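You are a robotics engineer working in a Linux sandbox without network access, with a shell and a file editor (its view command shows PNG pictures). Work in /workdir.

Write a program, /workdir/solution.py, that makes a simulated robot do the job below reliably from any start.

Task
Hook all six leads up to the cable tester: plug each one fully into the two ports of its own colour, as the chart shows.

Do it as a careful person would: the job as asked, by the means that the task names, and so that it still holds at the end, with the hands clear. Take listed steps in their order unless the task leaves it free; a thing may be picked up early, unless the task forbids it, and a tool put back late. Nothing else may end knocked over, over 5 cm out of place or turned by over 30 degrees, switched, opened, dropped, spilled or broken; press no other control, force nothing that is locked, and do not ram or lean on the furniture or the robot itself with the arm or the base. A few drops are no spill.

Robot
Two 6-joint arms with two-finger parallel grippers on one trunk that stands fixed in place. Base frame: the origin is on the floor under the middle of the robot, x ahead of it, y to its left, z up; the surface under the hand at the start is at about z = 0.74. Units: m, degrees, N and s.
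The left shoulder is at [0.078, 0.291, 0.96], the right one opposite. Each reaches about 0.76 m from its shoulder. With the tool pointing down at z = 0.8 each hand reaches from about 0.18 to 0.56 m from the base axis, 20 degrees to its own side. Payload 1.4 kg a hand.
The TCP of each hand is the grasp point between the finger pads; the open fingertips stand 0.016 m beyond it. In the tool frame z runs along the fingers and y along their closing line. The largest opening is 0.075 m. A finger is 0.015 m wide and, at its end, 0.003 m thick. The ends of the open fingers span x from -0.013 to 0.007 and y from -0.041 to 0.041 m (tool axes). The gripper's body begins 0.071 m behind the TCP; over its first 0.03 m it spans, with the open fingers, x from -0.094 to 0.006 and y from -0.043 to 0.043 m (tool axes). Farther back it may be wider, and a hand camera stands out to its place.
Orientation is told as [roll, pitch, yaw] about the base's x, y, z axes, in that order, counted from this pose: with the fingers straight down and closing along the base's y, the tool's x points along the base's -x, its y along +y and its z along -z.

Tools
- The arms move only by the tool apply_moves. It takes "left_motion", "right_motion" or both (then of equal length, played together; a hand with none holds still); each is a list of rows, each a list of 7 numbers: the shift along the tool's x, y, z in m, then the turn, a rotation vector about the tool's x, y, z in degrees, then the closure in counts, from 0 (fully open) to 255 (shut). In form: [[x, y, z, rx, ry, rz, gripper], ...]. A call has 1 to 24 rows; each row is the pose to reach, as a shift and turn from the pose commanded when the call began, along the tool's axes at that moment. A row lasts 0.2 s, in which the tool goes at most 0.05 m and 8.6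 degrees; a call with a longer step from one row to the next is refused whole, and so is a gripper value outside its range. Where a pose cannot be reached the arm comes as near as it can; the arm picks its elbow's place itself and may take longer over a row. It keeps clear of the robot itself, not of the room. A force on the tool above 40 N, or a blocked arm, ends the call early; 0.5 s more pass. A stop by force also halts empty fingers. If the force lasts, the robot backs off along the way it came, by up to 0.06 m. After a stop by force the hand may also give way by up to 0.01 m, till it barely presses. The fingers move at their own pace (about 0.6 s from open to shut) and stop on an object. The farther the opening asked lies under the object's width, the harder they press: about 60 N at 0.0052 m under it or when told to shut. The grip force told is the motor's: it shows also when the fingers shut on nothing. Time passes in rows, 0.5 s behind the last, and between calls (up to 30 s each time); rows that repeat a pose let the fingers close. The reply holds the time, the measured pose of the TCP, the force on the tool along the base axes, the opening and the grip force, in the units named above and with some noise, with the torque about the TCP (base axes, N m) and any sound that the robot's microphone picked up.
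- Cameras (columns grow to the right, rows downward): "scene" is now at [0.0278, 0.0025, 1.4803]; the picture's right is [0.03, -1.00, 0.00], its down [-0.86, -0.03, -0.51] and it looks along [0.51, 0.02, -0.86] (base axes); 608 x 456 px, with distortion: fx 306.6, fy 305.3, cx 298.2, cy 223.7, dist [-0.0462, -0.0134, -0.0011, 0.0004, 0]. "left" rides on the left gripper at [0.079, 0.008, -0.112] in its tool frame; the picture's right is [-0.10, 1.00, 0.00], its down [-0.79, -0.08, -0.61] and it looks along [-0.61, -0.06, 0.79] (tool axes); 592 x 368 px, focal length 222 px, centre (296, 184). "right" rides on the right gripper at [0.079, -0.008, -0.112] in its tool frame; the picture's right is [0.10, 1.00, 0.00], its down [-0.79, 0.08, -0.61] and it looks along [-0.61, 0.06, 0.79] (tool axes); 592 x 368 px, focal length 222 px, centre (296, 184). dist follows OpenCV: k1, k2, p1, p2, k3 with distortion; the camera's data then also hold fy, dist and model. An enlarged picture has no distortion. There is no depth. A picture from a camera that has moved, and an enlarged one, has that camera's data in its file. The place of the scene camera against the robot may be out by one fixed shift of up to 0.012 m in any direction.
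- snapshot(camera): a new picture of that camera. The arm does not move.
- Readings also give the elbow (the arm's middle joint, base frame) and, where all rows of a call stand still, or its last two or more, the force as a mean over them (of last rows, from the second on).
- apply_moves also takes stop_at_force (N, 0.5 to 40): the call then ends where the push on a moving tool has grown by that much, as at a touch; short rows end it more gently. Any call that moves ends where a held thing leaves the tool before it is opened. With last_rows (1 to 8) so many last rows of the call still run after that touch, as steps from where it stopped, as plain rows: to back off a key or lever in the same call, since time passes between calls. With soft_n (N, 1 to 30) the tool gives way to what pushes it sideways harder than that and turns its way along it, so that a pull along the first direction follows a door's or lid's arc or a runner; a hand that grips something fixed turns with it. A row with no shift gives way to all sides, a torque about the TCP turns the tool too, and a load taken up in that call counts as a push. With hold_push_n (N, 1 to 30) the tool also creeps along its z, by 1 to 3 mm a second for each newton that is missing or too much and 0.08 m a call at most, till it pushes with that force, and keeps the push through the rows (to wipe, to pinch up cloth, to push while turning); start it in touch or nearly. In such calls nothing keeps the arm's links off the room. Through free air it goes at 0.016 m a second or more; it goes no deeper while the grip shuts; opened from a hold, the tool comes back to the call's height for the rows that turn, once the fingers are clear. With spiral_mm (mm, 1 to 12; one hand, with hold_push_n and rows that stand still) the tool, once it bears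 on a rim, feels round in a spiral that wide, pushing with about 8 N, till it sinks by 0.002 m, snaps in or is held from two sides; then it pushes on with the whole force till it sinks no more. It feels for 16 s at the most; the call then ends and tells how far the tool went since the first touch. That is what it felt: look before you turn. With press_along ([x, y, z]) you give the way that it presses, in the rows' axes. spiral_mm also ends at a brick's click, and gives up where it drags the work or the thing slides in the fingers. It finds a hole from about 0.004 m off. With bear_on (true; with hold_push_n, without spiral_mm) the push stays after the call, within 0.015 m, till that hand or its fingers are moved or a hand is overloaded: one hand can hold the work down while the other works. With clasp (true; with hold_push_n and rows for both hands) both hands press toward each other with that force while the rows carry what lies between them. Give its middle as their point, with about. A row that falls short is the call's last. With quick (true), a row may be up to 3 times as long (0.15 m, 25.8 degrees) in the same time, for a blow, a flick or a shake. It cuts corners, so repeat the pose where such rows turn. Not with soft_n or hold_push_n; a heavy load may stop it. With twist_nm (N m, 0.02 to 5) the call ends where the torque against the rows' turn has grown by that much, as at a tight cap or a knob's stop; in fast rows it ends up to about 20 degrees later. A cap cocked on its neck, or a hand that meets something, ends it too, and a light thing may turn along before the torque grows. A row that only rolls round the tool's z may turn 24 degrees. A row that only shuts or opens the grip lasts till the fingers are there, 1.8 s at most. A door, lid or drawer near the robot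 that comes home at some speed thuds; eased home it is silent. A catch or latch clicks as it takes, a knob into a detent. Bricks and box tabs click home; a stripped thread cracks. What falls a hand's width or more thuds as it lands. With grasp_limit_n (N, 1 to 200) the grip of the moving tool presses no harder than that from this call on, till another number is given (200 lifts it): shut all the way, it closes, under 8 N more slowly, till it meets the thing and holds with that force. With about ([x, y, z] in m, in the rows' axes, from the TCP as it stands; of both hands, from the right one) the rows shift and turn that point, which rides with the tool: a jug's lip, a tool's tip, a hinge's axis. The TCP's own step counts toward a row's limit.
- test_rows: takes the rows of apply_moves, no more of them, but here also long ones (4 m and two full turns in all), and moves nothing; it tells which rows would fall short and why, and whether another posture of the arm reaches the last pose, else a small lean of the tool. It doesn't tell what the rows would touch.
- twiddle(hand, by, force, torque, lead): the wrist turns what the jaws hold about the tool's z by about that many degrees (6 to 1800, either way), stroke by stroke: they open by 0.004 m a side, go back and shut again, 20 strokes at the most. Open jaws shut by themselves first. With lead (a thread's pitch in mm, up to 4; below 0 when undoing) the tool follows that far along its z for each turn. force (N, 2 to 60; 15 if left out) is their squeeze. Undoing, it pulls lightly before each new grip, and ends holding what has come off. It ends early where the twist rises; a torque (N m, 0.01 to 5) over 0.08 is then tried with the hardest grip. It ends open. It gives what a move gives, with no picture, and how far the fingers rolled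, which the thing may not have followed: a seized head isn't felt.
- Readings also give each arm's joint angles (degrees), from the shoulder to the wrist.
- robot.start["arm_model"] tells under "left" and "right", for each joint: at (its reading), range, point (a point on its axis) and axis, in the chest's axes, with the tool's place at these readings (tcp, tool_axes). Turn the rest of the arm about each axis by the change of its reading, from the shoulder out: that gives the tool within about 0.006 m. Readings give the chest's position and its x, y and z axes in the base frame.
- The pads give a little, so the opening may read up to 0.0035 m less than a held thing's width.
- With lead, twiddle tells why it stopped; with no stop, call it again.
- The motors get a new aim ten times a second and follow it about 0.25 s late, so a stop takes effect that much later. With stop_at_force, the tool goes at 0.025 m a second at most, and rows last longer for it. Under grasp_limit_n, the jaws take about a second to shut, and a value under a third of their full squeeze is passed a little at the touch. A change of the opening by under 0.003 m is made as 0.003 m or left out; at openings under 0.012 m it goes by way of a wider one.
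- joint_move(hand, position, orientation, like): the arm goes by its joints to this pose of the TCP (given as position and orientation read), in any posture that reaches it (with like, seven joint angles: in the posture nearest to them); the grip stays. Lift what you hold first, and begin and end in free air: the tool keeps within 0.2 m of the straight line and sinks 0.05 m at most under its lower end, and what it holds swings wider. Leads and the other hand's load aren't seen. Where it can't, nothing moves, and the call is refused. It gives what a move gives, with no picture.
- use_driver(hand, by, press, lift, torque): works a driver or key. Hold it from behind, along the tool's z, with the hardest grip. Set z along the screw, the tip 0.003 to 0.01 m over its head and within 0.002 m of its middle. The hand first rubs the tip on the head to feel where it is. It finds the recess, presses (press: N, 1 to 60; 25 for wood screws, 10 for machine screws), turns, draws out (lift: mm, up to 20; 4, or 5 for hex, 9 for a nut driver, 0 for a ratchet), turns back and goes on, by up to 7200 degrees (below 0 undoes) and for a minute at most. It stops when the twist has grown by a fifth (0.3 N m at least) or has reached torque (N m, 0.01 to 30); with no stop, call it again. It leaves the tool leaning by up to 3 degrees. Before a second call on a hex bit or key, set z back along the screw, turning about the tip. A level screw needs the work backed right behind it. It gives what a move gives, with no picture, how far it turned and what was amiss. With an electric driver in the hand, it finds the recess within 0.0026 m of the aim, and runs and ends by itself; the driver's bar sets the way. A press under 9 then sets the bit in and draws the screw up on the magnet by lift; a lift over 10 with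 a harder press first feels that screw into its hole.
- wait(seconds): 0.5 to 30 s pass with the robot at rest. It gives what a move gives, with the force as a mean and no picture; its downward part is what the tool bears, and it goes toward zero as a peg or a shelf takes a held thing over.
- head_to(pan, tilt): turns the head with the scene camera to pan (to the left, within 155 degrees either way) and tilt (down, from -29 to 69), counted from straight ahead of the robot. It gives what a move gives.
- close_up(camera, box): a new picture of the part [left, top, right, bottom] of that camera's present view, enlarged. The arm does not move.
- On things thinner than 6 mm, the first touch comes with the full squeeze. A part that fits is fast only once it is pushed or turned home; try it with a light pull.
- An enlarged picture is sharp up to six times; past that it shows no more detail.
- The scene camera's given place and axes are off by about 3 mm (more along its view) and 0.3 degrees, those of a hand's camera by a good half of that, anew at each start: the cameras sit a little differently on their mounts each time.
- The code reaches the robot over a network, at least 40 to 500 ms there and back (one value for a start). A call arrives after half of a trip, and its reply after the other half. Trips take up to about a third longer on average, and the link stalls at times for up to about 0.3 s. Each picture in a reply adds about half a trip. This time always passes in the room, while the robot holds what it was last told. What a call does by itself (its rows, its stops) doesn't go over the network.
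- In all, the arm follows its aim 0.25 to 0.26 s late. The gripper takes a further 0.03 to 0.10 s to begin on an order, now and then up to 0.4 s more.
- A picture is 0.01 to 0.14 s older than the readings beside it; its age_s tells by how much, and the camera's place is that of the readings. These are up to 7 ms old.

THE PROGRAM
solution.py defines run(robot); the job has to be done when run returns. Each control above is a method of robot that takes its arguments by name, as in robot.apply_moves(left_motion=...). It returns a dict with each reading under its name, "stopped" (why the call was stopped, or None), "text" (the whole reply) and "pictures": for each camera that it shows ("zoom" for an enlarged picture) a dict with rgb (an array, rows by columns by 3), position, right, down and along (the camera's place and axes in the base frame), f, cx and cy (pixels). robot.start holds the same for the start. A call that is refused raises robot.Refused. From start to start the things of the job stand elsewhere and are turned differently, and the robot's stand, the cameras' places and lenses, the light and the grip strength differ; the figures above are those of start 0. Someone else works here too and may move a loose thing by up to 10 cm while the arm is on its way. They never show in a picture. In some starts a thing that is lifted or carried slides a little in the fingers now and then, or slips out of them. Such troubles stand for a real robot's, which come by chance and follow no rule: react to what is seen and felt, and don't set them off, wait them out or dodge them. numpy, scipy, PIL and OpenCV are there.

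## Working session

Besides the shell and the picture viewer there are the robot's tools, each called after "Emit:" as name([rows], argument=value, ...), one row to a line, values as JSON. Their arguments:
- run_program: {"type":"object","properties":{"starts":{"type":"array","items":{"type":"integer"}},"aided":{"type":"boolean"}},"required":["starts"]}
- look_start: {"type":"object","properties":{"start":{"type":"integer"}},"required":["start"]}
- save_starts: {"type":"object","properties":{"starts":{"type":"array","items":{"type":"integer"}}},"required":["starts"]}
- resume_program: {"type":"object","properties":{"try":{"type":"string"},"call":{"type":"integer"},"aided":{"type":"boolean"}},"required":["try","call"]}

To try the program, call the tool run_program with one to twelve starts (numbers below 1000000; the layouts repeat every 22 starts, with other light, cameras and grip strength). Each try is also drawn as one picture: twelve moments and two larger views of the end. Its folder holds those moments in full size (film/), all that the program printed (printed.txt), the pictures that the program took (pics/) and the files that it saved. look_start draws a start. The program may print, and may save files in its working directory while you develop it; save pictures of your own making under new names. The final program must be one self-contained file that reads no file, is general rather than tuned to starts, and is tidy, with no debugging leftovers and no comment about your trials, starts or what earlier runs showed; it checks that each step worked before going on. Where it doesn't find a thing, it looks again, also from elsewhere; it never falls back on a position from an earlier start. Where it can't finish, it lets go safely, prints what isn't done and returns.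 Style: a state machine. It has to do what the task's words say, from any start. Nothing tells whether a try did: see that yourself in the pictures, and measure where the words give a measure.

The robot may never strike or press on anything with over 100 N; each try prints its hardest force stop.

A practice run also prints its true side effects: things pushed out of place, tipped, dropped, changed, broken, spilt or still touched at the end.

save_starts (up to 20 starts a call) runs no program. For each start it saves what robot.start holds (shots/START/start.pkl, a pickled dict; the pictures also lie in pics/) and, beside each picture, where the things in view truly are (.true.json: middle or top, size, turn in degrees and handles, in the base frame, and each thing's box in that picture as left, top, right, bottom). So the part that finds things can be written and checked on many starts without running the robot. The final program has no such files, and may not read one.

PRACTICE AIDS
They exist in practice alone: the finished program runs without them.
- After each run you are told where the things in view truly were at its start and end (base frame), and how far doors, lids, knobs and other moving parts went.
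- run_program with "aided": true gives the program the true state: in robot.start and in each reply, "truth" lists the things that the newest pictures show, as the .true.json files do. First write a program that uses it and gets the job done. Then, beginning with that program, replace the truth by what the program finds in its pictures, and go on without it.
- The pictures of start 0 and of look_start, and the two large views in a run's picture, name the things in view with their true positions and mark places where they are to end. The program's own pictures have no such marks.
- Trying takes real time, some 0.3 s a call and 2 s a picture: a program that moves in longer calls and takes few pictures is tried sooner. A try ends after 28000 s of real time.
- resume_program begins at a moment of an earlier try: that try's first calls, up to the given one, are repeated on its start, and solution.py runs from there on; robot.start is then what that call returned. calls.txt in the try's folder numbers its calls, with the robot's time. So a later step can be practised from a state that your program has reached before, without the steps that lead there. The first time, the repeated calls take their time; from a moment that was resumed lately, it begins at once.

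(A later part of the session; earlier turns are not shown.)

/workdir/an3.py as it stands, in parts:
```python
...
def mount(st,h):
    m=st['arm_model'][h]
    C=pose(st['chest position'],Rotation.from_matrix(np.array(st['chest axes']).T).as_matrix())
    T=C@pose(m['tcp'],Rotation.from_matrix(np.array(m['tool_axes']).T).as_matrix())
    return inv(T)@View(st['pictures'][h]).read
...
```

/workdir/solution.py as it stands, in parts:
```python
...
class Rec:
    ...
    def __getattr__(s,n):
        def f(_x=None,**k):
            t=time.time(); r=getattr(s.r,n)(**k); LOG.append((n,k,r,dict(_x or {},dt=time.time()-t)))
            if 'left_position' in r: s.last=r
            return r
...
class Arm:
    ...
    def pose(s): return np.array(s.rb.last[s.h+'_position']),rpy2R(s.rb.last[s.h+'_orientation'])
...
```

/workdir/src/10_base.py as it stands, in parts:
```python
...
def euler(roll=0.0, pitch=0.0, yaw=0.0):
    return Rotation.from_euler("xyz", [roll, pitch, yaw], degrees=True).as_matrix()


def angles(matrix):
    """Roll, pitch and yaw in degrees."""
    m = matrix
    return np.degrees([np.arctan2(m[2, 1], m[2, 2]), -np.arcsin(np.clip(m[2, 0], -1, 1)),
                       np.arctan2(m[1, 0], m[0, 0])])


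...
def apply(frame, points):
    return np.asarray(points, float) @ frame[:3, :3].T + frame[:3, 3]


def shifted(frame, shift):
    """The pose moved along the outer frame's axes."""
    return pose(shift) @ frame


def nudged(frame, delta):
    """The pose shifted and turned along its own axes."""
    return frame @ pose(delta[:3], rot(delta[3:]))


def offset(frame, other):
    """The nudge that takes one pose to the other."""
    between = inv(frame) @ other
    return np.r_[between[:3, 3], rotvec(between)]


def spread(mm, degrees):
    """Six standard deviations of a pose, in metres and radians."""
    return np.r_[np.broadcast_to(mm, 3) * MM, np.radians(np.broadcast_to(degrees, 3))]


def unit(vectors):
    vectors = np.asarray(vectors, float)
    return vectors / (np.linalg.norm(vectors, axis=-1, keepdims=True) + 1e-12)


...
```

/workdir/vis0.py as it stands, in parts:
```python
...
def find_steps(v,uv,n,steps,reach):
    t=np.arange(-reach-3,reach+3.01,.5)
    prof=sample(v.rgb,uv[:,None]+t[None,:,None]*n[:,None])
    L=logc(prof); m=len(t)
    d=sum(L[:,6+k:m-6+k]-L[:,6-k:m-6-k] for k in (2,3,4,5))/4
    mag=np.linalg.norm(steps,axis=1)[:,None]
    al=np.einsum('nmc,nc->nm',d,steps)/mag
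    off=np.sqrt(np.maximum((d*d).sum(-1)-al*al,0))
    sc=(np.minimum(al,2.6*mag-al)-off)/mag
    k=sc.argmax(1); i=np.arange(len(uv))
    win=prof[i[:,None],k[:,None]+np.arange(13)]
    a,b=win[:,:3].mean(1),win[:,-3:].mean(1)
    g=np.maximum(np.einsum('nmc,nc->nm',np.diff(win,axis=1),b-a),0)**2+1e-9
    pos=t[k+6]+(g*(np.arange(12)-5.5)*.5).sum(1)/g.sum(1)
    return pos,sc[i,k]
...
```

View /workdir/v/a.png

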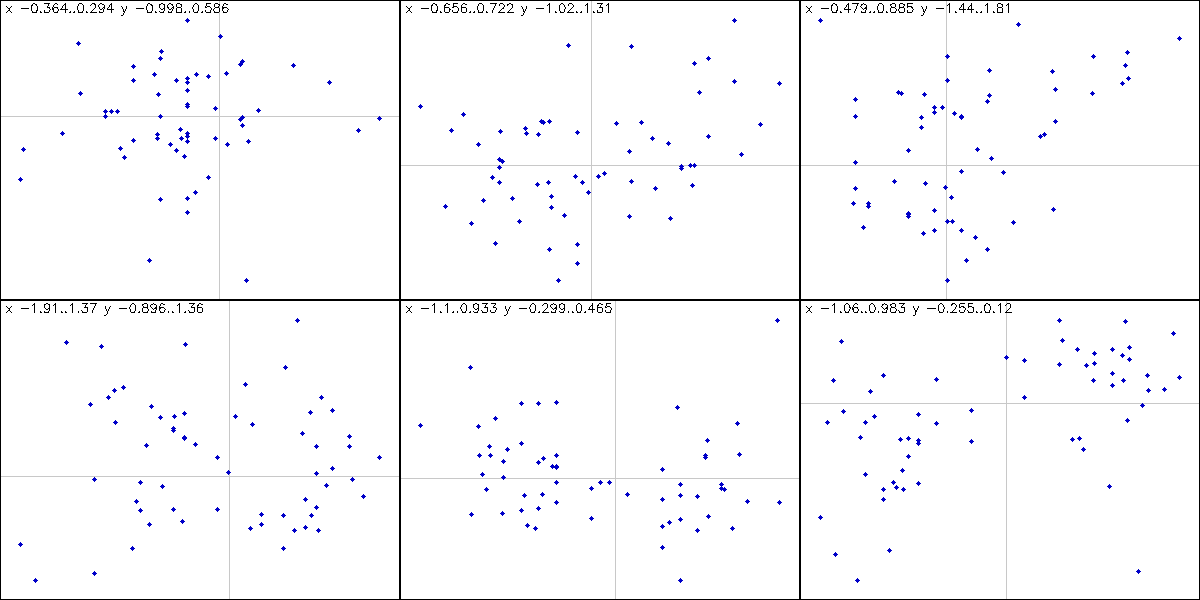

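```bash
cd /workdir && cat > src/20_things.py <<'EOF'
# --------------------------------------------------------------------------
# The things of the job. The world frame is the tester's: its origin lies on
# the table, midway along the front of the two boxes; x goes into the ports.
# --------------------------------------------------------------------------

COLOURS = ("red", "blue", "black", "yellow", "green", "white")
BOXES = {"SEND": 0.175, "RETURN": -0.175}
BOX_HEIGHT = 0.09
PORTS = {(colour, box): np.array([0.0, middle + 0.1125 - 0.045 * i, 0.04])
         for box, middle in BOXES.items() for i, colour in enumerate(COLOURS)}
PAINT = {"red": (150, 42, 38), "blue": (42, 70, 130), "black": (42, 40, 40),
         "yellow": (160, 130, 35), "green": (42, 115, 60), "white": (165, 160, 158),
         "grey": (108, 108, 113), "plate": (138, 138, 143)}


class PlugKind:
    """A plug's shape. Its frame sits at the body's front, x along the pin."""

    def __init__(self, length, width, height, pin, is_round=False):
        self.length, self.width, self.height, self.pin = np.array([length, width, height, pin]) * MM
        self.is_round = is_round
        bevel = (0.8 if is_round else 1.5) * MM
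        turn = np.linspace(0, 2 * np.pi, 32, endpoint=False) + np.pi / 32
        ring = np.c_[0 * turn, np.cos(turn), np.sin(turn)]
        core = (ring if is_round else np.sign(ring)) * (np.array([0, self.width, self.height]) / 2 - bevel)
        self.body = np.vstack([core + bevel * np.cos(a) * ring + [x + side * bevel * np.sin(a), 0, 0]
                               for x, side in ((-bevel, 1), (bevel - self.length, -1))
                               for a in np.radians([0, 25, 55, 90])])
        self.sleeve = np.vstack([ring * 3.9 * MM - [self.length, 0, 0],
                                 ring * 3.0 * MM - [self.length + 10 * MM, 0, 0]])
        self.middle = np.array([-self.length / 2, 0, 0])


PLUGS = {"red": PlugKind(32, 18, 12, 9), "blue": PlugKind(30, 16, 14, 13),
         "black": PlugKind(34, 21, 12, 8), "yellow": PlugKind(32, 12, 12, 12, True),
         "green": PlugKind(32, 13, 13, 8, True), "white": PlugKind(38, 14, 14, 28, True)}


EOF
cat > src/30_panel.py <<'EOF'
# --------------------------------------------------------------------------
# Pictures, and the camera's pose from the pattern round the ports
# --------------------------------------------------------------------------

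class View:
    """A picture, its lens and the camera's pose as the robot reads it."""

    def __init__(self, picture):
        self.rgb = np.asarray(picture["rgb"], np.float32)
        self.size = np.array(self.rgb.shape[1::-1])
        self.focal = np.array([picture["f"], picture.get("fy", picture["f"])])
        self.centre = np.array([picture["cx"], picture["cy"]]) - 0.5
        self.dist = picture.get("dist")
        axes = np.array([picture[name] for name in ("right", "down", "along")]).T
        self.read = pose(picture["position"], Rotation.from_matrix(axes).as_matrix())

    def project(self, points):
        """Pixels of points given in the camera's frame."""
        xy = points[..., :2] / np.maximum(points[..., 2:], 0.005)
        if self.dist is not None:
            k1, k2, p1, p2, k3 = self.dist
            x, y = xy[..., 0], xy[..., 1]
            r2 = np.minimum(x * x + y * y, 2.2)
            gain = 1 + r2 * (k1 + r2 * (k2 + r2 * k3))
            xy = np.stack([x * gain + 2 * p1 * x * y + p2 * (r2 + 2 * x * x),
                           y * gain + p1 * (r2 + 2 * y * y) + 2 * p2 * x * y], -1)
        return xy * self.focal + self.centre

    def holds(self, pixels, margin=0):
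        return np.all((pixels >= margin) & (pixels <= self.size - 1 - margin), axis=-1)

    def box_around(self, pixel, zoom):
        """The part of this view that a close-up of the given power would show."""
        half = self.size / zoom / 2
        middle = np.clip(pixel, half, self.size - half)
        return [int(round(x)) for x in np.r_[middle - half, middle + half]]


def sample(image, pixels):
    grid = np.clip(pixels, -9, 4000).astype(np.float32).reshape(-1, pixels.shape[-2], 2)
    out = cv2.remap(image, grid, None, cv2.INTER_LINEAR, borderMode=cv2.BORDER_REPLICATE)
    return out.reshape(pixels.shape[:-1] + image.shape[2:])


def ramp(value, low, high):
    return np.clip((value - low) / (high - low), 0, 1)


def log_colour(rgb):
    return np.log(np.asarray(rgb, np.float32) + 12)


def hue_likeness(rgb, colour):
    """How much pixels look red, blue, green or yellow, from 0 to 1."""
    r, g, b = rgb[..., 0], rgb[..., 1], rgb[..., 2]
    level = np.maximum(np.maximum(r, g), b) + 12
    if colour == "red":
        return ramp((r - np.maximum(g, b)) / level, 0.22, 0.44)
    if colour == "blue":
        return ramp((b - np.maximum(r, g)) / level, 0.09, 0.25)
    if colour == "green":
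        return ramp((g - np.maximum(r, b)) / level, 0.09, 0.25)
    return ramp((np.minimum(r, g) - b) / level, 0.27, 0.43)


def edge_centres(windows):
    """Where the colour changes in profiles sampled each half pixel, from their middles."""
    light = (windows / 255) ** 2.2
    change = light[:, -3:].mean(1) - light[:, :3].mean(1)
    slope = np.maximum(np.einsum("nmc,nc->nm", np.diff(light, axis=1), change), 0) ** 2 + 1e-18
    places = (np.arange(slope.shape[1]) - (slope.shape[1] - 1) / 2) / 2
    return slope @ places / slope.sum(1)


class Edges:
    """Model points with the places where their edges were found in a view."""

    def __init__(self, view, points, found, normals, weights):
        self.view, self.points, self.found, self.normals, self.weights = view, points, found, normals, weights

    def misses(self, to_camera):
        return ((self.view.project(apply(to_camera, self.points)) - self.found) * self.normals).sum(1)


def fit_edges(views, find, to_camera, start, prior, doubt, reaches):
    """Robust pose fit. Returns the pose, its information matrix and the points that agree."""
    current = start
    for reach in reaches:
        edges = [find(view, to_camera(current), reach) for view in views]
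        trust = np.concatenate([e.weights for e in edges])

        def misses(frame):
            return np.concatenate([e.misses(to_camera(frame)) for e in edges])

        for step in range(4):
            miss = misses(current)
            slope = np.stack([(misses(nudged(current, d)) - miss) / 1e-5 for d in np.eye(6) * 1e-5], 1)
            weight = trust / (1 + (miss / max(0.45, reach * 0.6 ** (step + 1))) ** 2) ** 2 / 0.5 ** 2
            information = slope.T @ (slope * weight[:, None])
            pull = offset(current, prior) / doubt ** 2 - slope.T @ (weight * miss)
            current = nudged(current, np.linalg.solve(information + np.diag(doubt ** -2.0), pull))
    return current, information, np.vstack([e.points for e in edges])[np.abs(misses(current)) < 0.9]


def port_outlines():
    """Points on the printed edges round the ports, their directions and colour steps."""
    rows = []
    for (colour, _), port in PORTS.items():
        for half, low, high, inner, outer, count in ((19, -19, 25, colour, "grey", 7),
                                                     (12, -11, 11.3, "plate", colour, 4)):
            corners = port + np.array([[0, -half, low], [0, half, low], [0, half, high], [0, -half, high]]) * MM
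            step = log_colour(PAINT[outer]) - log_colour(PAINT[inner])
            for a, b in zip(corners, np.roll(corners, -1, axis=0)):
                rows += [(a + (b - a) * (i + 1) / (count + 1), unit(b - a), step) for i in range(count)]
    return [np.array(column) for column in zip(*rows)]


OUTLINE_POINTS, OUTLINE_WAYS, OUTLINE_STEPS = port_outlines()


def panel_edges(view, to_camera, reach):
    local = apply(to_camera, OUTLINE_POINTS)
    pixels = view.project(local)
    way = unit(view.project(apply(to_camera, OUTLINE_POINTS + OUTLINE_WAYS * MM)) - pixels)
    normals = np.c_[way[:, 1], -way[:, 0]]
    along = np.arange(-reach - 3, reach + 3.01, 0.5)
    profile = sample(view.rgb, pixels[:, None] + along[None, :, None] * normals[:, None])
    logs, end = log_colour(profile), len(along) - 6
    step = sum(logs[:, 6 + k:end + k] - logs[:, 6 - k:end - k] for k in (2, 3, 4, 5)) / 4
    size = np.linalg.norm(OUTLINE_STEPS, axis=1)[:, None]
    like = np.einsum("nmc,nc->nm", step, OUTLINE_STEPS) / size
    unlike = np.sqrt(np.maximum((step ** 2).sum(-1) - like ** 2, 0))
    score = (np.minimum(like, 2.6 * size - like) - unlike) / size
    keep = np.flatnonzero((score.max(1) > 0.3) & view.holds(pixels, 5) & (local[:, 2] > 0.03))
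    best = score.argmax(1)[keep]
    place = along[best + 6] + edge_centres(profile[keep[:, None], best[:, None] + np.arange(13)])
    return Edges(view, OUTLINE_POINTS[keep], pixels[keep] + place[:, None] * normals[keep], normals[keep],
                 np.minimum(size[keep, 0] / 0.8, 1) ** 2)


ON_PAINT = np.array([[0, y, z] for y, z in ((-15, -15), (15, -15), (-15.5, 0), (15.5, 0),
                                            (-13, 18), (0, 18), (13, 18))]) * MM
OFF_PAINT = np.array([[0, y, z] for y, z in ((-24, 3), (24, 3), (0, -25), (0, 31), (-7, 6), (7, 6))]) * MM


def best_panel_pose(view, to_cameras):
    """Index of the world-to-camera pose that lays the coloured squares best on the picture."""
    soft = cv2.GaussianBlur(view.rgb, (0, 0), 0.8)
    score = 0
    for colour in ("red", "blue", "yellow", "green"):
        likeness = cv2.GaussianBlur(hue_likeness(soft, colour), (0, 0), 1.0)
        ports = np.array([PORTS[colour, box] for box in BOXES])[:, None]
        for points, weight in ((ON_PAINT, 1.0), (OFF_PAINT, -0.7)):
            local = (ports + points).reshape(-1, 3) @ to_cameras[:, :3, :3].transpose(0, 2, 1)
            pixels = view.project(local + to_cameras[:, None, :3, 3])
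            score = score + weight * (sample(likeness, pixels) * view.holds(pixels)).sum(1)
    return int(np.argmax(score))


def pose_grid(shifts, turns):
    """All poses made of the listed shifts and turns (degrees) along and about x, y and z."""
    grid = np.stack(np.meshgrid(*shifts, *turns, indexing="ij"), -1).reshape(-1, 6).astype(float)
    poses = np.tile(np.eye(4), (len(grid), 1, 1))
    poses[:, :3, :3] = Rotation.from_rotvec(grid[:, 3:], degrees=True).as_matrix()
    poses[:, :3, 3] = grid[:, :3]
    return poses


def span(reach, step):
    return np.arange(-round(reach / step), round(reach / step) + 1) * step


def search_camera(view, camera):
    """A rough pose of a hand camera whose given pose may be many degrees out."""
    to_camera = inv(camera)
    for grid in (pose_grid([0, 0, 0], [span(10, 0.8), span(10, 0.8), span(9, 3)]),
                 pose_grid([span(0.024, 0.006), 0, span(0.021, 0.007)], [span(1, 0.5), span(6, 0.6), span(2, 1)])):
        choices = grid @ to_camera
        to_camera = choices[best_panel_pose(view, choices)]
    return inv(to_camera)


EOF
cat > src/50_arm.py <<'EOF'
# --------------------------------------------------------------------------
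# The arms. A hand's pose is that of its "pinch": the lowest corner of the
# fingertips, with x ahead and z up while the tool leans as it does for plugging.
# --------------------------------------------------------------------------

JOINTS = [0, 1, 3, 4, 5, 6]
FINGERS_DOWN = np.diag([-1.0, 1.0, -1.0])
LEAN = 40.0
PINCH = pose([0.007, 0.0, 0.016], (euler(pitch=-LEAN) @ FINGERS_DOWN).T)
FULL_OPENING = 0.075
DEAD_BAND = np.radians([0.08, 0.3, 0.15, 0.7, 0.45, 0.6])


class Link:
    """The robot, with its newest readings."""

    def __init__(self, robot):
        self.robot = robot
        self.readings = robot.start

    def call(self, control, **arguments):
        reply = getattr(self.robot, control)(**arguments)
        if "left_position" in reply:
            self.readings = reply
        return reply

    def snapshot(self, camera):
        return View(self.call("snapshot", camera=camera)["pictures"][camera])

    def close_up(self, camera, box):
        return View(self.call("close_up", camera=camera, box=box)["pictures"]["zoom"])


class Chain:
    """An arm's kinematics: joint angles in radians to the pinch in the base frame."""

    def __init__(self, start, side):
        model = start["arm_model"][side]
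        chest = pose(start["chest position"], Rotation.from_matrix(np.array(start["chest axes"]).T).as_matrix())
        self.home = np.radians(model["at"])[JOINTS]
        self.limits = np.radians(model["range"])[JOINTS]
        self.limits[2, 0] = max(self.limits[2, 0], np.radians(16))
        self.points = apply(chest, np.array(model["point"])[JOINTS])
        self.axes = unit(np.array(model["axis"])[JOINTS] @ chest[:3, :3].T)
        tool = pose(model["tcp"], Rotation.from_matrix(np.array(model["tool_axes"]).T).as_matrix())
        self.end = chest @ tool @ PINCH

    def motion(self, joints):
        """The pinch's pose, and its motion along its own axes per turn of each joint."""
        frame, points, axes = np.eye(4), [], []
        for point, axis, turn in zip(self.points, self.axes, joints - self.home):
            points.append(apply(frame, point))
            axes.append(frame[:3, :3] @ axis)
            rotation = rot(axis * turn)
            frame = frame @ pose(point - rotation @ point, rotation)
        frame = frame @ self.end
        swing = np.cross(axes, frame[:3, 3] - np.array(points))
        return frame, np.hstack([swing @ frame[:3, :3], axes @ frame[:3, :3]]).T

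    def forward(self, joints):
        return self.motion(joints)[0]

    def solve(self, target, seed):
        """Joint angles for a pose of the pinch, and whether they reach it."""
        joints, scale = np.array(seed), np.array([1, 1, 1, 0.2, 0.2, 0.2])
        for _ in range(60):
            frame, slope = self.motion(joints)
            miss, slope = offset(frame, target) * scale, slope * scale[:, None]
            if np.linalg.norm(miss) < 2e-5:
                break
            step = np.linalg.solve(slope.T @ slope + 1e-4 * np.eye(6), slope.T @ miss)
            joints = np.clip(joints + step * min(1, 0.3 / (np.abs(step).max() + 1e-12)), *self.limits.T)
        return joints, np.linalg.norm(miss) < 0.5 * MM


class Arm:
    """An arm that learns from its camera how its true pose differs from its readings."""

    def __init__(self, link, side):
        start = link.robot.start
        self.link, self.side = link, side
        self.outward = 1 if side == "left" else -1
        self.chain = Chain(start, side)
        self.lens = View(start["pictures"][side])
        self.read_mount = inv(self.chain.end) @ self.lens.read
        self.mount = self.read_mount.copy()
        self.base = np.eye(4)
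        self.errors = np.zeros(12)
        self.doubt = np.diag(np.r_[spread(7, 0.7), np.radians([2.5] * 6)] ** 2)
        self.play = np.zeros(6)
        self.joints = self.chain.home.copy()
        self.aim = self.chain.end.copy()
        self.opening = FULL_OPENING

    # -- Where the hand is

    def reading(self, name):
        return self.link.readings[f"{self.side}_{name}"]

    def note_readings(self):
        tool = pose(self.reading("position"), euler(*self.reading("orientation")) @ FINGERS_DOWN)
        self.joints = self.chain.solve(tool @ PINCH, np.radians(self.reading("joint angles"))[JOINTS])[0]

    def modelled(self, joints, errors):
        return nudged(self.base, errors[:6]) @ self.chain.forward(joints + errors[6:])

    @property
    def pinch(self):
        return nudged(self.modelled(self.joints, self.errors), self.play)

    @property
    def camera(self):
        return self.pinch @ self.mount

    def joints_for(self, target, seed=None):
        """The readings at which the pinch truly has this pose, and whether there are any."""
        goal = inv(nudged(self.base, self.errors[:6])) @ target @ inv(nudged(np.eye(4), self.play))
        joints, reached = self.chain.solve(goal, self.joints if seed is None else seed)
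        return joints - self.errors[6:], reached

    def learn(self, seen, information):
        """Kalman update of the base and joint errors from a pose that the camera measured."""
        expected = self.modelled(self.joints, self.errors)
        slope = np.stack([offset(expected, self.modelled(self.joints, self.errors + d)) / 1e-5
                          for d in np.eye(12) * 1e-5], 1)
        slack = np.diag(spread(1.2, 0.2) ** 2)
        noise = np.linalg.inv(information + np.diag(spread(50, 20) ** -2.0)) + slack
        self.doubt += np.diag(np.r_[spread(0.1, 0.01), np.radians([0.02] * 6)] ** 2)
        gain = self.doubt @ slope.T @ np.linalg.inv(slope @ self.doubt @ slope.T + noise)
        self.errors += gain @ offset(expected, seen)
        self.doubt -= gain @ slope @ self.doubt
        self.play = slack @ np.linalg.solve(noise, offset(self.modelled(self.joints, self.errors), seen))

    def look(self):
        """Takes a picture and, if it shows the ports, corrects the hand's pose from it."""
        view = self.link.snapshot(self.side)
        self.joints = self.chain.solve(view.read @ inv(self.read_mount), self.joints)[0]
        self.located = self.locate(view)
        return view

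    def locate(self, view):
        prior = self.pinch
        unsure = self.doubt[11, 11] > np.radians(2) ** 2
        doubt = spread(15, 5) if unsure else spread(5, 1.5)
        for search in ((True,) if unsure else (False, True)):
            start = search_camera(view, self.camera) @ inv(self.mount) if search else prior
            seen, information, agreeing = fit_edges([view], panel_edges, lambda p: inv(p @ self.mount),
                                                    start, prior, doubt, (7, 4, 2))
            self.agreeing = len(agreeing)
            if len(agreeing) >= (150 if search else 70) and np.all(np.abs(offset(prior, seen)) < 3 * doubt):
                self.learn(seen, information)
                return True
        return False

    def fingertips(self):
        """Directions from the camera, along the pinch's axes, to the two open fingertips."""
        half = self.reading("gripper_width") / 2 + 1.6 * MM
        tips = apply(inv(self.read_mount), [[0, -half, 0], [0, half, 0]])
        view = self.link.close_up(self.side, self.lens.box_around(self.lens.project(tips).mean(0), 3.2))
        light = cv2.GaussianBlur(view.rgb.max(2), (0, 0), 0.8)
        rays = []
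        for u, v in np.round(view.project(tips)).astype(int):
            part = light[v - 45:v + 75, u - 55:u + 55]
            dark = part < (np.percentile(part, 5) + np.percentile(part[:40], 40)) / 2
            labels = cv2.connectedComponents(cv2.morphologyEx(dark.astype(np.uint8), cv2.MORPH_OPEN, np.ones((3, 3))))[1]
            finger = np.bincount(labels[-1][labels[-1] > 0], minlength=1).argmax()
            rows, columns = np.nonzero(labels == finger)
            tip = np.array([u - 55 + columns[rows < rows.min() + 5].mean(), v - 45 + rows.min() - 0.3])
            rays.append(unit(self.read_mount[:3, :3] @ np.r_[(tip - view.centre) / view.focal, 1]))
        return list(zip((-half, half), rays))

    def find_mount(self, sightings):
        """Sets the camera's place on the hand from sightings of the fingertips, if they agree."""
        across = [np.eye(3) - np.outer(ray, ray) for _, ray in sightings]
        wanted = np.concatenate([a[:, 1] * y for a, (y, _) in zip(across, sightings)])
        place = np.linalg.lstsq(np.vstack(across), wanted, rcond=None)[0]
        miss = np.abs(np.vstack(across) @ place - wanted).max()
        log("mount", self.side, (place - self.read_mount[:3, 3]) / MM, miss / MM)
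        if miss > 0.5 * MM or np.linalg.norm(place - self.read_mount[:3, 3]) > 10 * MM:
            return False
        self.mount[:3, 3] = place
        return True

    # -- Moving

    def play_rows(self, aims, **options):
        """Commands the pinch through poses of the base frame, in steps that the robot accepts."""
        path, last = [], self.aim
        for aim in aims:
            step = offset(last, aim)
            count = int(max(np.linalg.norm(step[:3]) / 0.04, np.degrees(np.linalg.norm(step[3:])) / 8.0)) + 1
            path += [nudged(last, step * (i + 1) / count) for i in range(count)]
            last = aim
        closure = float(255 * np.clip(1 - self.opening / FULL_OPENING, 0, 1))
        for first in range(0, len(path), 24):
            part = path[first:first + 24]
            steps = [offset(self.aim @ inv(PINCH), aim @ inv(PINCH)) for aim in part]
            rows = [[*map(float, step[:3]), *map(float, np.degrees(step[3:])), closure] for step in steps]
            reply = self.link.call("apply_moves", **{f"{self.side}_motion": rows}, **options)
            self.aim = part[-1]
            self.note_readings()
            if reply["stopped"]:
                log("STOPPED", reply["stopped"])
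                self.aim = self.chain.forward(self.joints)
                break
        return reply

    def grip(self, opening):
        self.opening = opening
        return self.play_rows([self.aim])

    def move(self, *targets, pace=0.03, rest=0):
        """Moves the pinch through true poses, leading each joint by its friction's dead band."""
        aims, last, joints, lead = [], self.pinch, self.joints, np.zeros(6)
        for target in targets:
            step = offset(last, target)
            count = int(max(np.linalg.norm(step[:3]), 0.25 * np.linalg.norm(step[3:])) / pace) + 1
            for i in range(count):
                goal = self.joints_for(nudged(last, step * (i + 1) / count), joints)[0]
                lead = np.clip(lead + 4 * (goal - joints), -DEAD_BAND, DEAD_BAND)
                joints = goal
                aims.append(self.chain.forward(joints + lead))
            last = target
        return self.play_rows(aims + aims[-1:] * rest)

    def swing_to(self, aim):
        """Goes by the joints to a pose of the base frame."""
        tool = aim @ inv(PINCH)
        self.link.call("joint_move", hand=self.side, position=[float(x) for x in tool[:3, 3]],
                       orientation=[float(x) for x in angles(tool[:3, :3] @ FINGERS_DOWN)])
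        self.aim = aim
        self.note_readings()


EOF
cat > src/60_head.py <<'EOF'
class Head:
    """The scene camera, tied to the world frame by the ports that it sees."""

    def __init__(self, link):
        self.link = link
        self.base = None

    def find_tester(self, table_height):
        view = self.view = self.link.snapshot("scene")
        guess = pose([0.55, 0.0, table_height])
        for grid in (pose_grid([span(0.2, 0.01), span(0.36, 0.012), 0], [0, 0, span(12, 4)]),
                     pose_grid([span(0.024, 0.003), span(0.015, 0.003), 0], [0, 0, span(5, 0.5)])):
            guess = (guess @ grid)[best_panel_pose(view, inv(view.read) @ guess @ grid)]
        to_camera = inv(view.read) @ guess
        zooms = [self.link.close_up("scene", view.box_around(view.project(apply(to_camera, [0, y, 0.045])), 4.2))
                 for y in BOXES.values()]
        tester, _, agreeing = fit_edges(zooms, panel_edges, lambda p: inv(view.read) @ p, guess, guess,
                                        spread(15, [0.4, 0.3, 3]), (12, 7, 4, 2))
        log("tester", tester[:3, 3], angles(tester), len(agreeing))
        if min((agreeing[:, 1] > 0).sum(), (agreeing[:, 1] < 0).sum()) < 120:
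            return False
        self.base = inv(tester)
        return True


EOF
cat > dev.py <<'EOF'
import pickle, time, traceback, zlib
np.set_printoptions(precision=2, suppress=True, linewidth=220)
LOG=[]; LINES=[]; CLOCK=[0.0]
def log(*a):
    LINES.append('%4d %6.1f '%(len(LOG)-1,CLOCK[0])+' '.join(('%.2f'%x if isinstance(x,(float,np.floating)) else str(x)) for x in a))
def tag(**k): LOG[-1][3].update({a:(b.copy() if hasattr(b,'copy') else b) for a,b in k.items()})
def _slim(r):
    r=dict(r); r['pictures']={c:dict(p,rgb=cv2.imencode('.jpg',np.ascontiguousarray(p['rgb'][:,:,::-1]),[cv2.IMWRITE_JPEG_QUALITY,97,cv2.IMWRITE_JPEG_SAMPLING_FACTOR,cv2.IMWRITE_JPEG_SAMPLING_FACTOR_444])[1]) for c,p in r.get('pictures',{}).items()}
    return r
class Rec:
    def __init__(s,robot): s.r=robot; s.start=robot.start; s.Refused=robot.Refused; LOG.append(('start',{},_slim(robot.start),{}))
    def __getattr__(s,n):
        if n.startswith('__'): raise AttributeError(n)
        def f(**k):
            t=time.time(); r=getattr(s.r,n)(**k); LOG.append((n,k,_slim(r),dict(dt=time.time()-t)))
            CLOCK[0]=r.get('time_s',CLOCK[0])
            extra=[l for l in r['text'].split('\n') if not l.startswith(('left_','right_','time_s','chest','head pan','left joints','right joints','taken')) and 'has an f' not in l]
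            if extra: log('   >>',extra)
            return r
        return f
_main=globals().get('experiment') or run
def run(robot):
    t=time.time(); c=time.process_time()
    try: _main(Rec(robot))
    except Exception: log(traceback.format_exc()); print(traceback.format_exc())
    pickle.dump(LOG,open('log.pkl','wb')); open('log.txt','w').write('\n'.join(LINES)+'\n'); print('real %.0f cpu %.0f'%(time.time()-t,time.process_time()-c))
EOF
cat > setup_exp.py <<'EOF'
def setup(robot, sides=('left','right')):
    link=Link(robot); arms={s:Arm(link,s) for s in ('left','right')}
    for a in arms.values(): a.swing_to(pose([.25,.5*a.outward,1.0],euler(pitch=LEAN)))
    head=Head(link); log(head.find_tester(.74))
    truth=link.call('snapshot',camera='scene').get('truth')
    for s in sides:
        a=arms[s]; a.base=head.base
        a.swing_to(inv(head.base)@pose([-.2,.42*a.outward,.12],euler(pitch=35)))
        si=a.fingertips(); a.grip(.04); si+=a.fingertips(); a.find_mount(si)
        for y,x,z,p,yaw in ((.25,-.15,.1,10,-10),(.1,-.1,.07,0,0)):
            a.move(pose([x,y*a.outward,z],euler(0,p,yaw*a.outward)),rest=1); before=a.pinch; a.look(); log(s,a.located,a.agreeing,show(offset(before,a.pinch)),np.degrees(a.errors[6:]))
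        a.move(pose([-.2,.3*a.outward,.12]))
    return link,arms,head,truth
def show(d):
    if d.shape==(4,4): return np.r_[d[:3,3]/MM,angles(d)].round(1)
    return np.r_[d[:3]/MM,np.degrees(d[3:])].round(1)
def true_plug(head,t):
    k=PLUGS[t['name'].split()[0]]
    P=pose(t['centre'],euler(yaw=t['yaw']+90))@pose([(k.length+.01+k.pin)/2-k.pin,0,0])
    P=inv(pose([.557,.0505,.74]))@P
    return P
EOF
cat > exp.py <<'EOF'
def experiment(robot):
    link,arms,head,truth=setup(robot,('left',))
    a=arms['left']
    t=[t for t in truth if t['name']=='blue plug'][0]; P=true_plug(head,t); k=PLUGS['blue']
    G=P@pose([-.019,0,0]); G[2,3]=.001
    a.opening=.034
    def st(n):
        r=link.readings
        log(n,'pinch',show(a.pinch),'lag',np.degrees(a.chain.solve(a.aim,a.joints)[0]-a.joints),'F',a.reading('force'),a.reading('ft_torque'),a.reading('gripper_width'))
    def zoom(**kw):
        link.close_up(a.side,a.lens.box_around(a.lens.project(apply(inv(a.mount),[0,0,.007])),5)); tag(pinch=a.pinch,mount=a.mount,**kw)
    a.move(shifted(G,[0,0,.08]),shifted(G,[0,0,.025])); st('hover'); a.look(); st('seen'); log('want',show(G))
    a.move(G,pace=.008); st('down'); a.look(); st('seen'); zoom()
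    a.grip(0); st('shut'); a.look(); st('seen'); zoom()
    H=inv(a.pinch)@P; H=pose([H[0,3],0,H[2,3]],euler(pitch=angles(H)[1])); log('held',show(H))
    port=PORTS['blue','SEND']
    at=lambda gap,dy=0,dz=0: pose(port+[-k.pin-gap,dy,dz])@inv(H)
    a.move(shifted(a.pinch,[0,0,.05]),at(.03)); st('pre'); a.look(); st('seen'); zoom()
    for gap in (.012,.006,.003,.003):
        a.move(at(gap),pace=.006); log('err',show(offset(at(gap),a.pinch))); a.look(); log('seen err',show(offset(at(gap),a.pinch)),a.agreeing); zoom()
    j0=a.chain.solve(a.aim,a.joints)[0]; A0=a.aim
    for d in (3,6,9,12,15,18,21,24,28,32,36):
        a.play_rows([A0@H@pose([d*MM,0,0])@inv(H)]*2); st('push%d'%d); e=show(offset(at(0),a.pinch)); er,do=a.errors.copy(),a.doubt.copy(); pl=a.play; a.look(); log('   err',e,'seen',show(offset(at(0),a.pinch))); zoom(); a.errors,a.doubt,a.play=er,do,pl
        if np.linalg.norm(a.reading('force'))>28: break
    a.move(a.pinch); st('relax'); a.grip(.03); a.move(shifted(a.pinch,[-.01,0,.04]),pose([-.2,.4,.15]))
    link.close_up('scene',[150,130,310,250])
EOF
cat > mk.sh <<'EOF'
#!/bin/bash
cd /workdir
cat src/*.py "$@" dev.py > solution.py
python3 -m py_compile solution.py
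EOF
chmod +x mk.sh; ./mk.sh setup_exp.py exp.py
```

```text
(no output)
```

Emit:
run_program(starts=[0], aided=true)

```text
start 0: the program ran to its end; ended at 8 s after 12 calls; force stops 0; side effects: none; picture: runs/007_start0/film.png
truly, at the start (base frame, m): white lead middle [0.341, 0.076, 0.743]; white plug middle [0.49, 0.124, 0.747], turned -81.0 degrees; white plug middle [0.501, 0.073, 0.747], turned -87.0 degrees; yellow lead middle [0.359, 0.368, 0.742]; yellow plug middle [0.507, 0.377, 0.746], turned -97.0 degrees; yellow plug middle [0.501, 0.326, 0.746], turned -97.0 degrees; green lead middle [0.34, -0.122, 0.743]; green plug middle [0.485, -0.103, 0.746], turned -93.0 degrees; green plug middle [0.48, -0.154, 0.746], turned -96.0 degrees; blue lead middle [0.329, 0.268, 0.742]; blue plug middle [0.473, 0.241, 0.747], turned -111.0 degrees; blue plug middle [0.455, 0.192, 0.747], turned -111.0 degrees; red lead middle [0.324, 0.037, 0.743]; red plug middle [0.467, 0.021, 0.746], turned -109.0 degrees; red plug middle [0.457, -0.03, 0.746], turned -104.0 degrees; black lead middle [0.324, -0.186, 0.743]
truly, at the end (base frame, m): white lead middle [0.341, 0.076, 0.743]; white plug middle [0.49, 0.124, 0.747], turned -81.0 degrees; white plug middle [0.501, 0.073, 0.747], turned -87.0 degrees; yellow lead middle [0.359, 0.368, 0.742]; yellow plug middle [0.507, 0.377, 0.746], turned -97.0 degrees; yellow plug middle [0.501, 0.326, 0.746], turned -97.0 degrees; green lead middle [0.34, -0.122, 0.743]; green plug middle [0.485, -0.103, 0.746], turned -93.0 degrees; green plug middle [0.48, -0.154, 0.746], turned -96.0 degrees; blue lead middle [0.329, 0.268, 0.742]; blue plug middle [0.473, 0.241, 0.747], turned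 -111.0 degrees; blue plug middle [0.455, 0.192, 0.747], turned -111.0 degrees; red lead middle [0.324, 0.037, 0.743]; red plug middle [0.467, 0.021, 0.746], turned -109.0 degrees; red plug middle [0.457, -0.03, 0.746], turned -104.0 degrees; black lead middle [0.324, -0.186, 0.743]
Traceback (most recent call last):
  File "solution.py", line 628, in run
    try: _main(Rec(robot))
         ~~~~~^^^^^^^^^^^^
  File "solution.py", line 580, in experiment
    link,arms,head,truth=setup(robot,('left',))
                         ~~~~~^^^^^^^^^^^^^^^^^
  File "solution.py", line 568, in setup
    a.move(pose([x,y*a.outward,z],euler(0,p,yaw*a.outward)),rest=1); before=a.pinch; a.look(); log(s,a.located,a.agreeing,show(offset(before,a.pinch)),np.degrees(a.errors[6:]))
                                                                                     ~~~~~~^^
  File "solution.py", line 436, in look
    self.located = self.locate(view)
                   ~~~~~~~~~~~^^^^^^
  File "solution.py", line 444, in locate
    start = search_camera(view, self.camera) @ inv(self.mount) if search else prior
            ~~~~~~~~~~~~~^^^^^^^^^^^^^^^^^^^
  File "solution.py", line 295, in search_camera
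    to_camera = choices[best_panel_pose(view, choices)]
                        ~~~~~~~~~~~~~~~^^^^^^^^^^^^^^^
  File "solution.py", line 272, in best_panel_pose
    score = score + weight * (sample(likeness, pixels) * view.holds(pixels)).sum(1)
                              ~~~~~~^^^^^^^^^^^^^^^^^^
  File "solution.py", line 157, in sample
    out = cv2.remap(image, grid, None, cv2.INTER_LINEAR, borderMode=cv2.BORDER_REPLICATE)
cv2.error: OpenCV(4.12.0) /io/opencv/modules/imgproc/src/imgwarp.cpp:1713: error: (-215:Assertion failed) dst.cols < SHRT_MAX && dst.rows < SHRT_MAX && src.cols < SHRT_MAX && src.rows < SHRT_MAX in function 'remap'


real 7 cpu 0
```

```bash
cd /workdir && cat runs/007_start0/log.txt
```

```text
   5    2.5 tester [0.56 0.05 0.74] [0.04 0.18 0.04] 528
   5    2.5 True
  10    5.3 mount left [ 1.31 -0.57  0.56] 3.81
  12    7.4 Traceback (most recent call last):
  File "solution.py", line 628, in run
    try: _main(Rec(robot))
         ~~~~~^^^^^^^^^^^^
  File "solution.py", line 580, in experiment
    link,arms,head,truth=setup(robot,('left',))
                         ~~~~~^^^^^^^^^^^^^^^^^
  File "solution.py", line 568, in setup
    a.move(pose([x,y*a.outward,z],euler(0,p,yaw*a.outward)),rest=1); before=a.pinch; a.look(); log(s,a.located,a.agreeing,show(offset(before,a.pinch)),np.degrees(a.errors[6:]))
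                                                                                     ~~~~~~^^
  File "solution.py", line 436, in look
    self.located = self.locate(view)
                   ~~~~~~~~~~~^^^^^^
  File "solution.py", line 444, in locate
    start = search_camera(view, self.camera) @ inv(self.mount) if search else prior
            ~~~~~~~~~~~~~^^^^^^^^^^^^^^^^^^^
  File "solution.py", line 295, in search_camera
    to_camera = choices[best_panel_pose(view, choices)]
                        ~~~~~~~~~~~~~~~^^^^^^^^^^^^^^^
  File "solution.py", line 272, in best_panel_pose
    score = score + weight * (sample(likeness, pixels) * view.holds(pixels)).sum(1)
                              ~~~~~~^^^^^^^^^^^^^^^^^^
  File "solution.py", line 157, in sample
    out = cv2.remap(image, grid, None, cv2.INTER_LINEAR, borderMode=cv2.BORDER_REPLICATE)
cv2.error: OpenCV(4.12.0) /io/opencv/modules/imgproc/src/imgwarp.cpp:1713: error: (-215:Assertion failed) dst.cols < SHRT_MAX && dst.rows < SHRT_MAX && src.cols < SHRT_MAX && src.rows < SHRT_MAX in function 'remap'
```

```bash
cd /workdir && python3 mont.py v/a.png 2 1 $(ls runs/007_start0/pics/*zoom.png | tail -2)
```

```text
(no output)
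```

View /workdir/v/a.png

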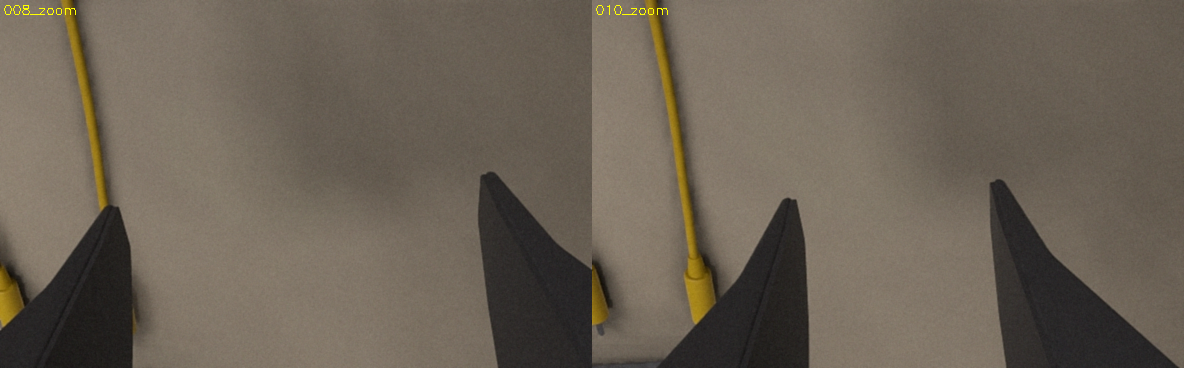

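```bash
cd /workdir && python3 - <<'EOF'
import re
s=open('src/30_panel.py').read()
a=s.index('def sample'); b=s.index('def ramp')
s=s[:a]+'''def sample(image, pixels):
    flat = np.clip(pixels, -9, 4000).astype(np.float32).reshape(-1, 2)
    grid = np.pad(flat, ((0, 1024 - len(flat) % 1024), (0, 0))).reshape(-1, 1024, 2)
    out = cv2.remap(image, grid, None, cv2.INTER_LINEAR, borderMode=cv2.BORDER_REPLICATE)
    return out.reshape((-1,) + image.shape[2:])[:len(flat)].reshape(pixels.shape[:-1] + image.shape[2:])


'''+s[b:]
open('src/30_panel.py','w').write(s)
EOF
cat > off.py <<'EOF'
import glob,pickle,sys,time
for _f in sorted(glob.glob('/workdir/src/*.py')): exec(compile(open(_f).read(),_f,'exec'))
import mont
np.set_printoptions(precision=2,suppress=True,linewidth=220)
def log(*a): print(*a)
def tag(**k): pass
def pic(p):
    if p['rgb'].ndim<3: p=dict(p,rgb=cv2.imdecode(p['rgb'],1)[:,:,::-1])
    return p
def view_of(l):
    return View(pic(list(l[2]['pictures'].values())[0]))
def load(n): return pickle.load(open(glob.glob('/workdir/runs/%03d_*/log.pkl'%int(n))[0],'rb'))
def show(d):
    if d.shape==(4,4): return np.r_[d[:3,3]/MM,angles(d)].round(1)
    return np.r_[d[:3]/MM,np.degrees(d[3:])].round(1)
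def bgr(v,gamma=1): return np.ascontiguousarray((255*(v.rgb/255)**gamma).astype(np.uint8)[:,:,::-1])
EOF
cat > an6.py <<'EOF'
from off import *
from scipy.optimize import least_squares
L=load(6); st=L[0][2]
ch=Chain(st,'right'); M=inv(ch.end)@View(st['pictures']['right']).read
M[:3,3]-=PINCH[:3,:3].T@(np.array([6.87,1.63,15.34])*MM-PINCH[:3,3])
print(show(M))
Z=[view_of(l) for l in L if l[0]=='close_up'][3:6]
c=M[:3,3]; phi0=np.arctan2(-c[2],-c[0]); print(np.degrees(phi0))
for dphi in (.4,1,2,3,4,5,6,7,8,10,12,14,16,18):
    phi=phi0+np.radians(dphi); obs={0:[],1:[]}
    for v,w in zip(Z,(.0749,.045,.014)):
        for sg in (-1,1):
            t=sg*np.arange(0,.85,.0005)-c[1]/.145
            d=np.stack([np.cos(phi)+0*t,t,np.sin(phi)+0*t],1)
            g=sample(v.rgb,v.project(d@M[:3,:3]))[:,0]
            dk=g<135; i0=dk.argmax(); i1=i0+3+(~dk[i0+3:]).argmax()
            obs[0].append((sg,w,t[i0])); obs[1].append((sg,w,t[i1]))
    out=[]
    for k in (0,1):
        o=np.array(obs[k]); r=least_squares(lambda p:(c[1]+p[0]*o[:,2]-o[:,0]*(o[:,1]/2+p[1]))*1000,[.14,0],loss='cauchy',f_scale=.2)
        out.append((np.array([c[0]+r.x[0]*np.cos(phi),r.x[1],c[2]+r.x[0]*np.sin(phi)])*1000,np.median(abs(r.fun)).round(2)))
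    print(dphi,*out)
EOF
python3 an6.py
```

```text
[-137.5   -9.4   51.5  102.4    3.6   94.3]
-20.553750504939842
0.4 (array([ 0.22, -0.09,  1.01]), np.float64(0.11)) (array([-1.96,  2.94,  1.81]), np.float64(0.07))
1 (array([ 2.01, -0.06,  2.01]), np.float64(0.09)) (array([-3.85,  3.53,  4.09]), np.float64(0.09))
2 (array([ 3.47, -0.19,  4.24]), np.float64(0.09)) (array([-6.59,  4.4 ,  7.62]), np.float64(0.1))
3 (array([ 5.4 , -0.33,  6.35]), np.float64(0.06)) (array([-9.78,  5.16, 11.15]), np.float64(0.08))
4 (array([ 7.22, -0.2 ,  8.54]), np.float64(0.09)) (array([-12.34,   5.93,  14.35]), np.float64(0.11))
5 (array([ 7.45, -0.24, 11.21]), np.float64(0.13)) (array([-14.91,   6.66,  17.43]), np.float64(0.08))
6 (array([ 7.46, -0.21, 13.92]), np.float64(0.16)) (array([-17.31,   7.4 ,  20.35]), np.float64(0.06))
7 (array([ 7.87, -0.06, 16.51]), np.float64(0.18)) (array([-20.19,   8.61,  23.27]), np.float64(0.08))
8 (array([ 7.81, -0.21, 19.19]), np.float64(0.14)) (array([-22.45,  10.06,  25.93]), np.float64(0.21))
10 (array([ 8.2 , -0.11, 24.41]), np.float64(0.2)) (array([-26.54,  12.77,  30.88]), np.float64(0.1))
12 (array([ 8.39,  0.05, 29.61]), np.float64(0.16)) (array([-30.39,  15.31,  35.44]), np.float64(0.2))
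14 (array([ 8.64,  0.27, 34.76]), np.float64(0.14)) (array([-33.93,  17.56,  39.65]), np.float64(0.07))
16 (array([ 9.12,  0.49, 39.87]), np.float64(0.17)) (array([-28.08,  25.87,  42.83]), np.float64(1.91))
18 (array([ 9.17,  0.79, 45.01]), np.float64(0.2)) (array([-44.41,  20.08,  47.4 ]), np.float64(0.45))
```

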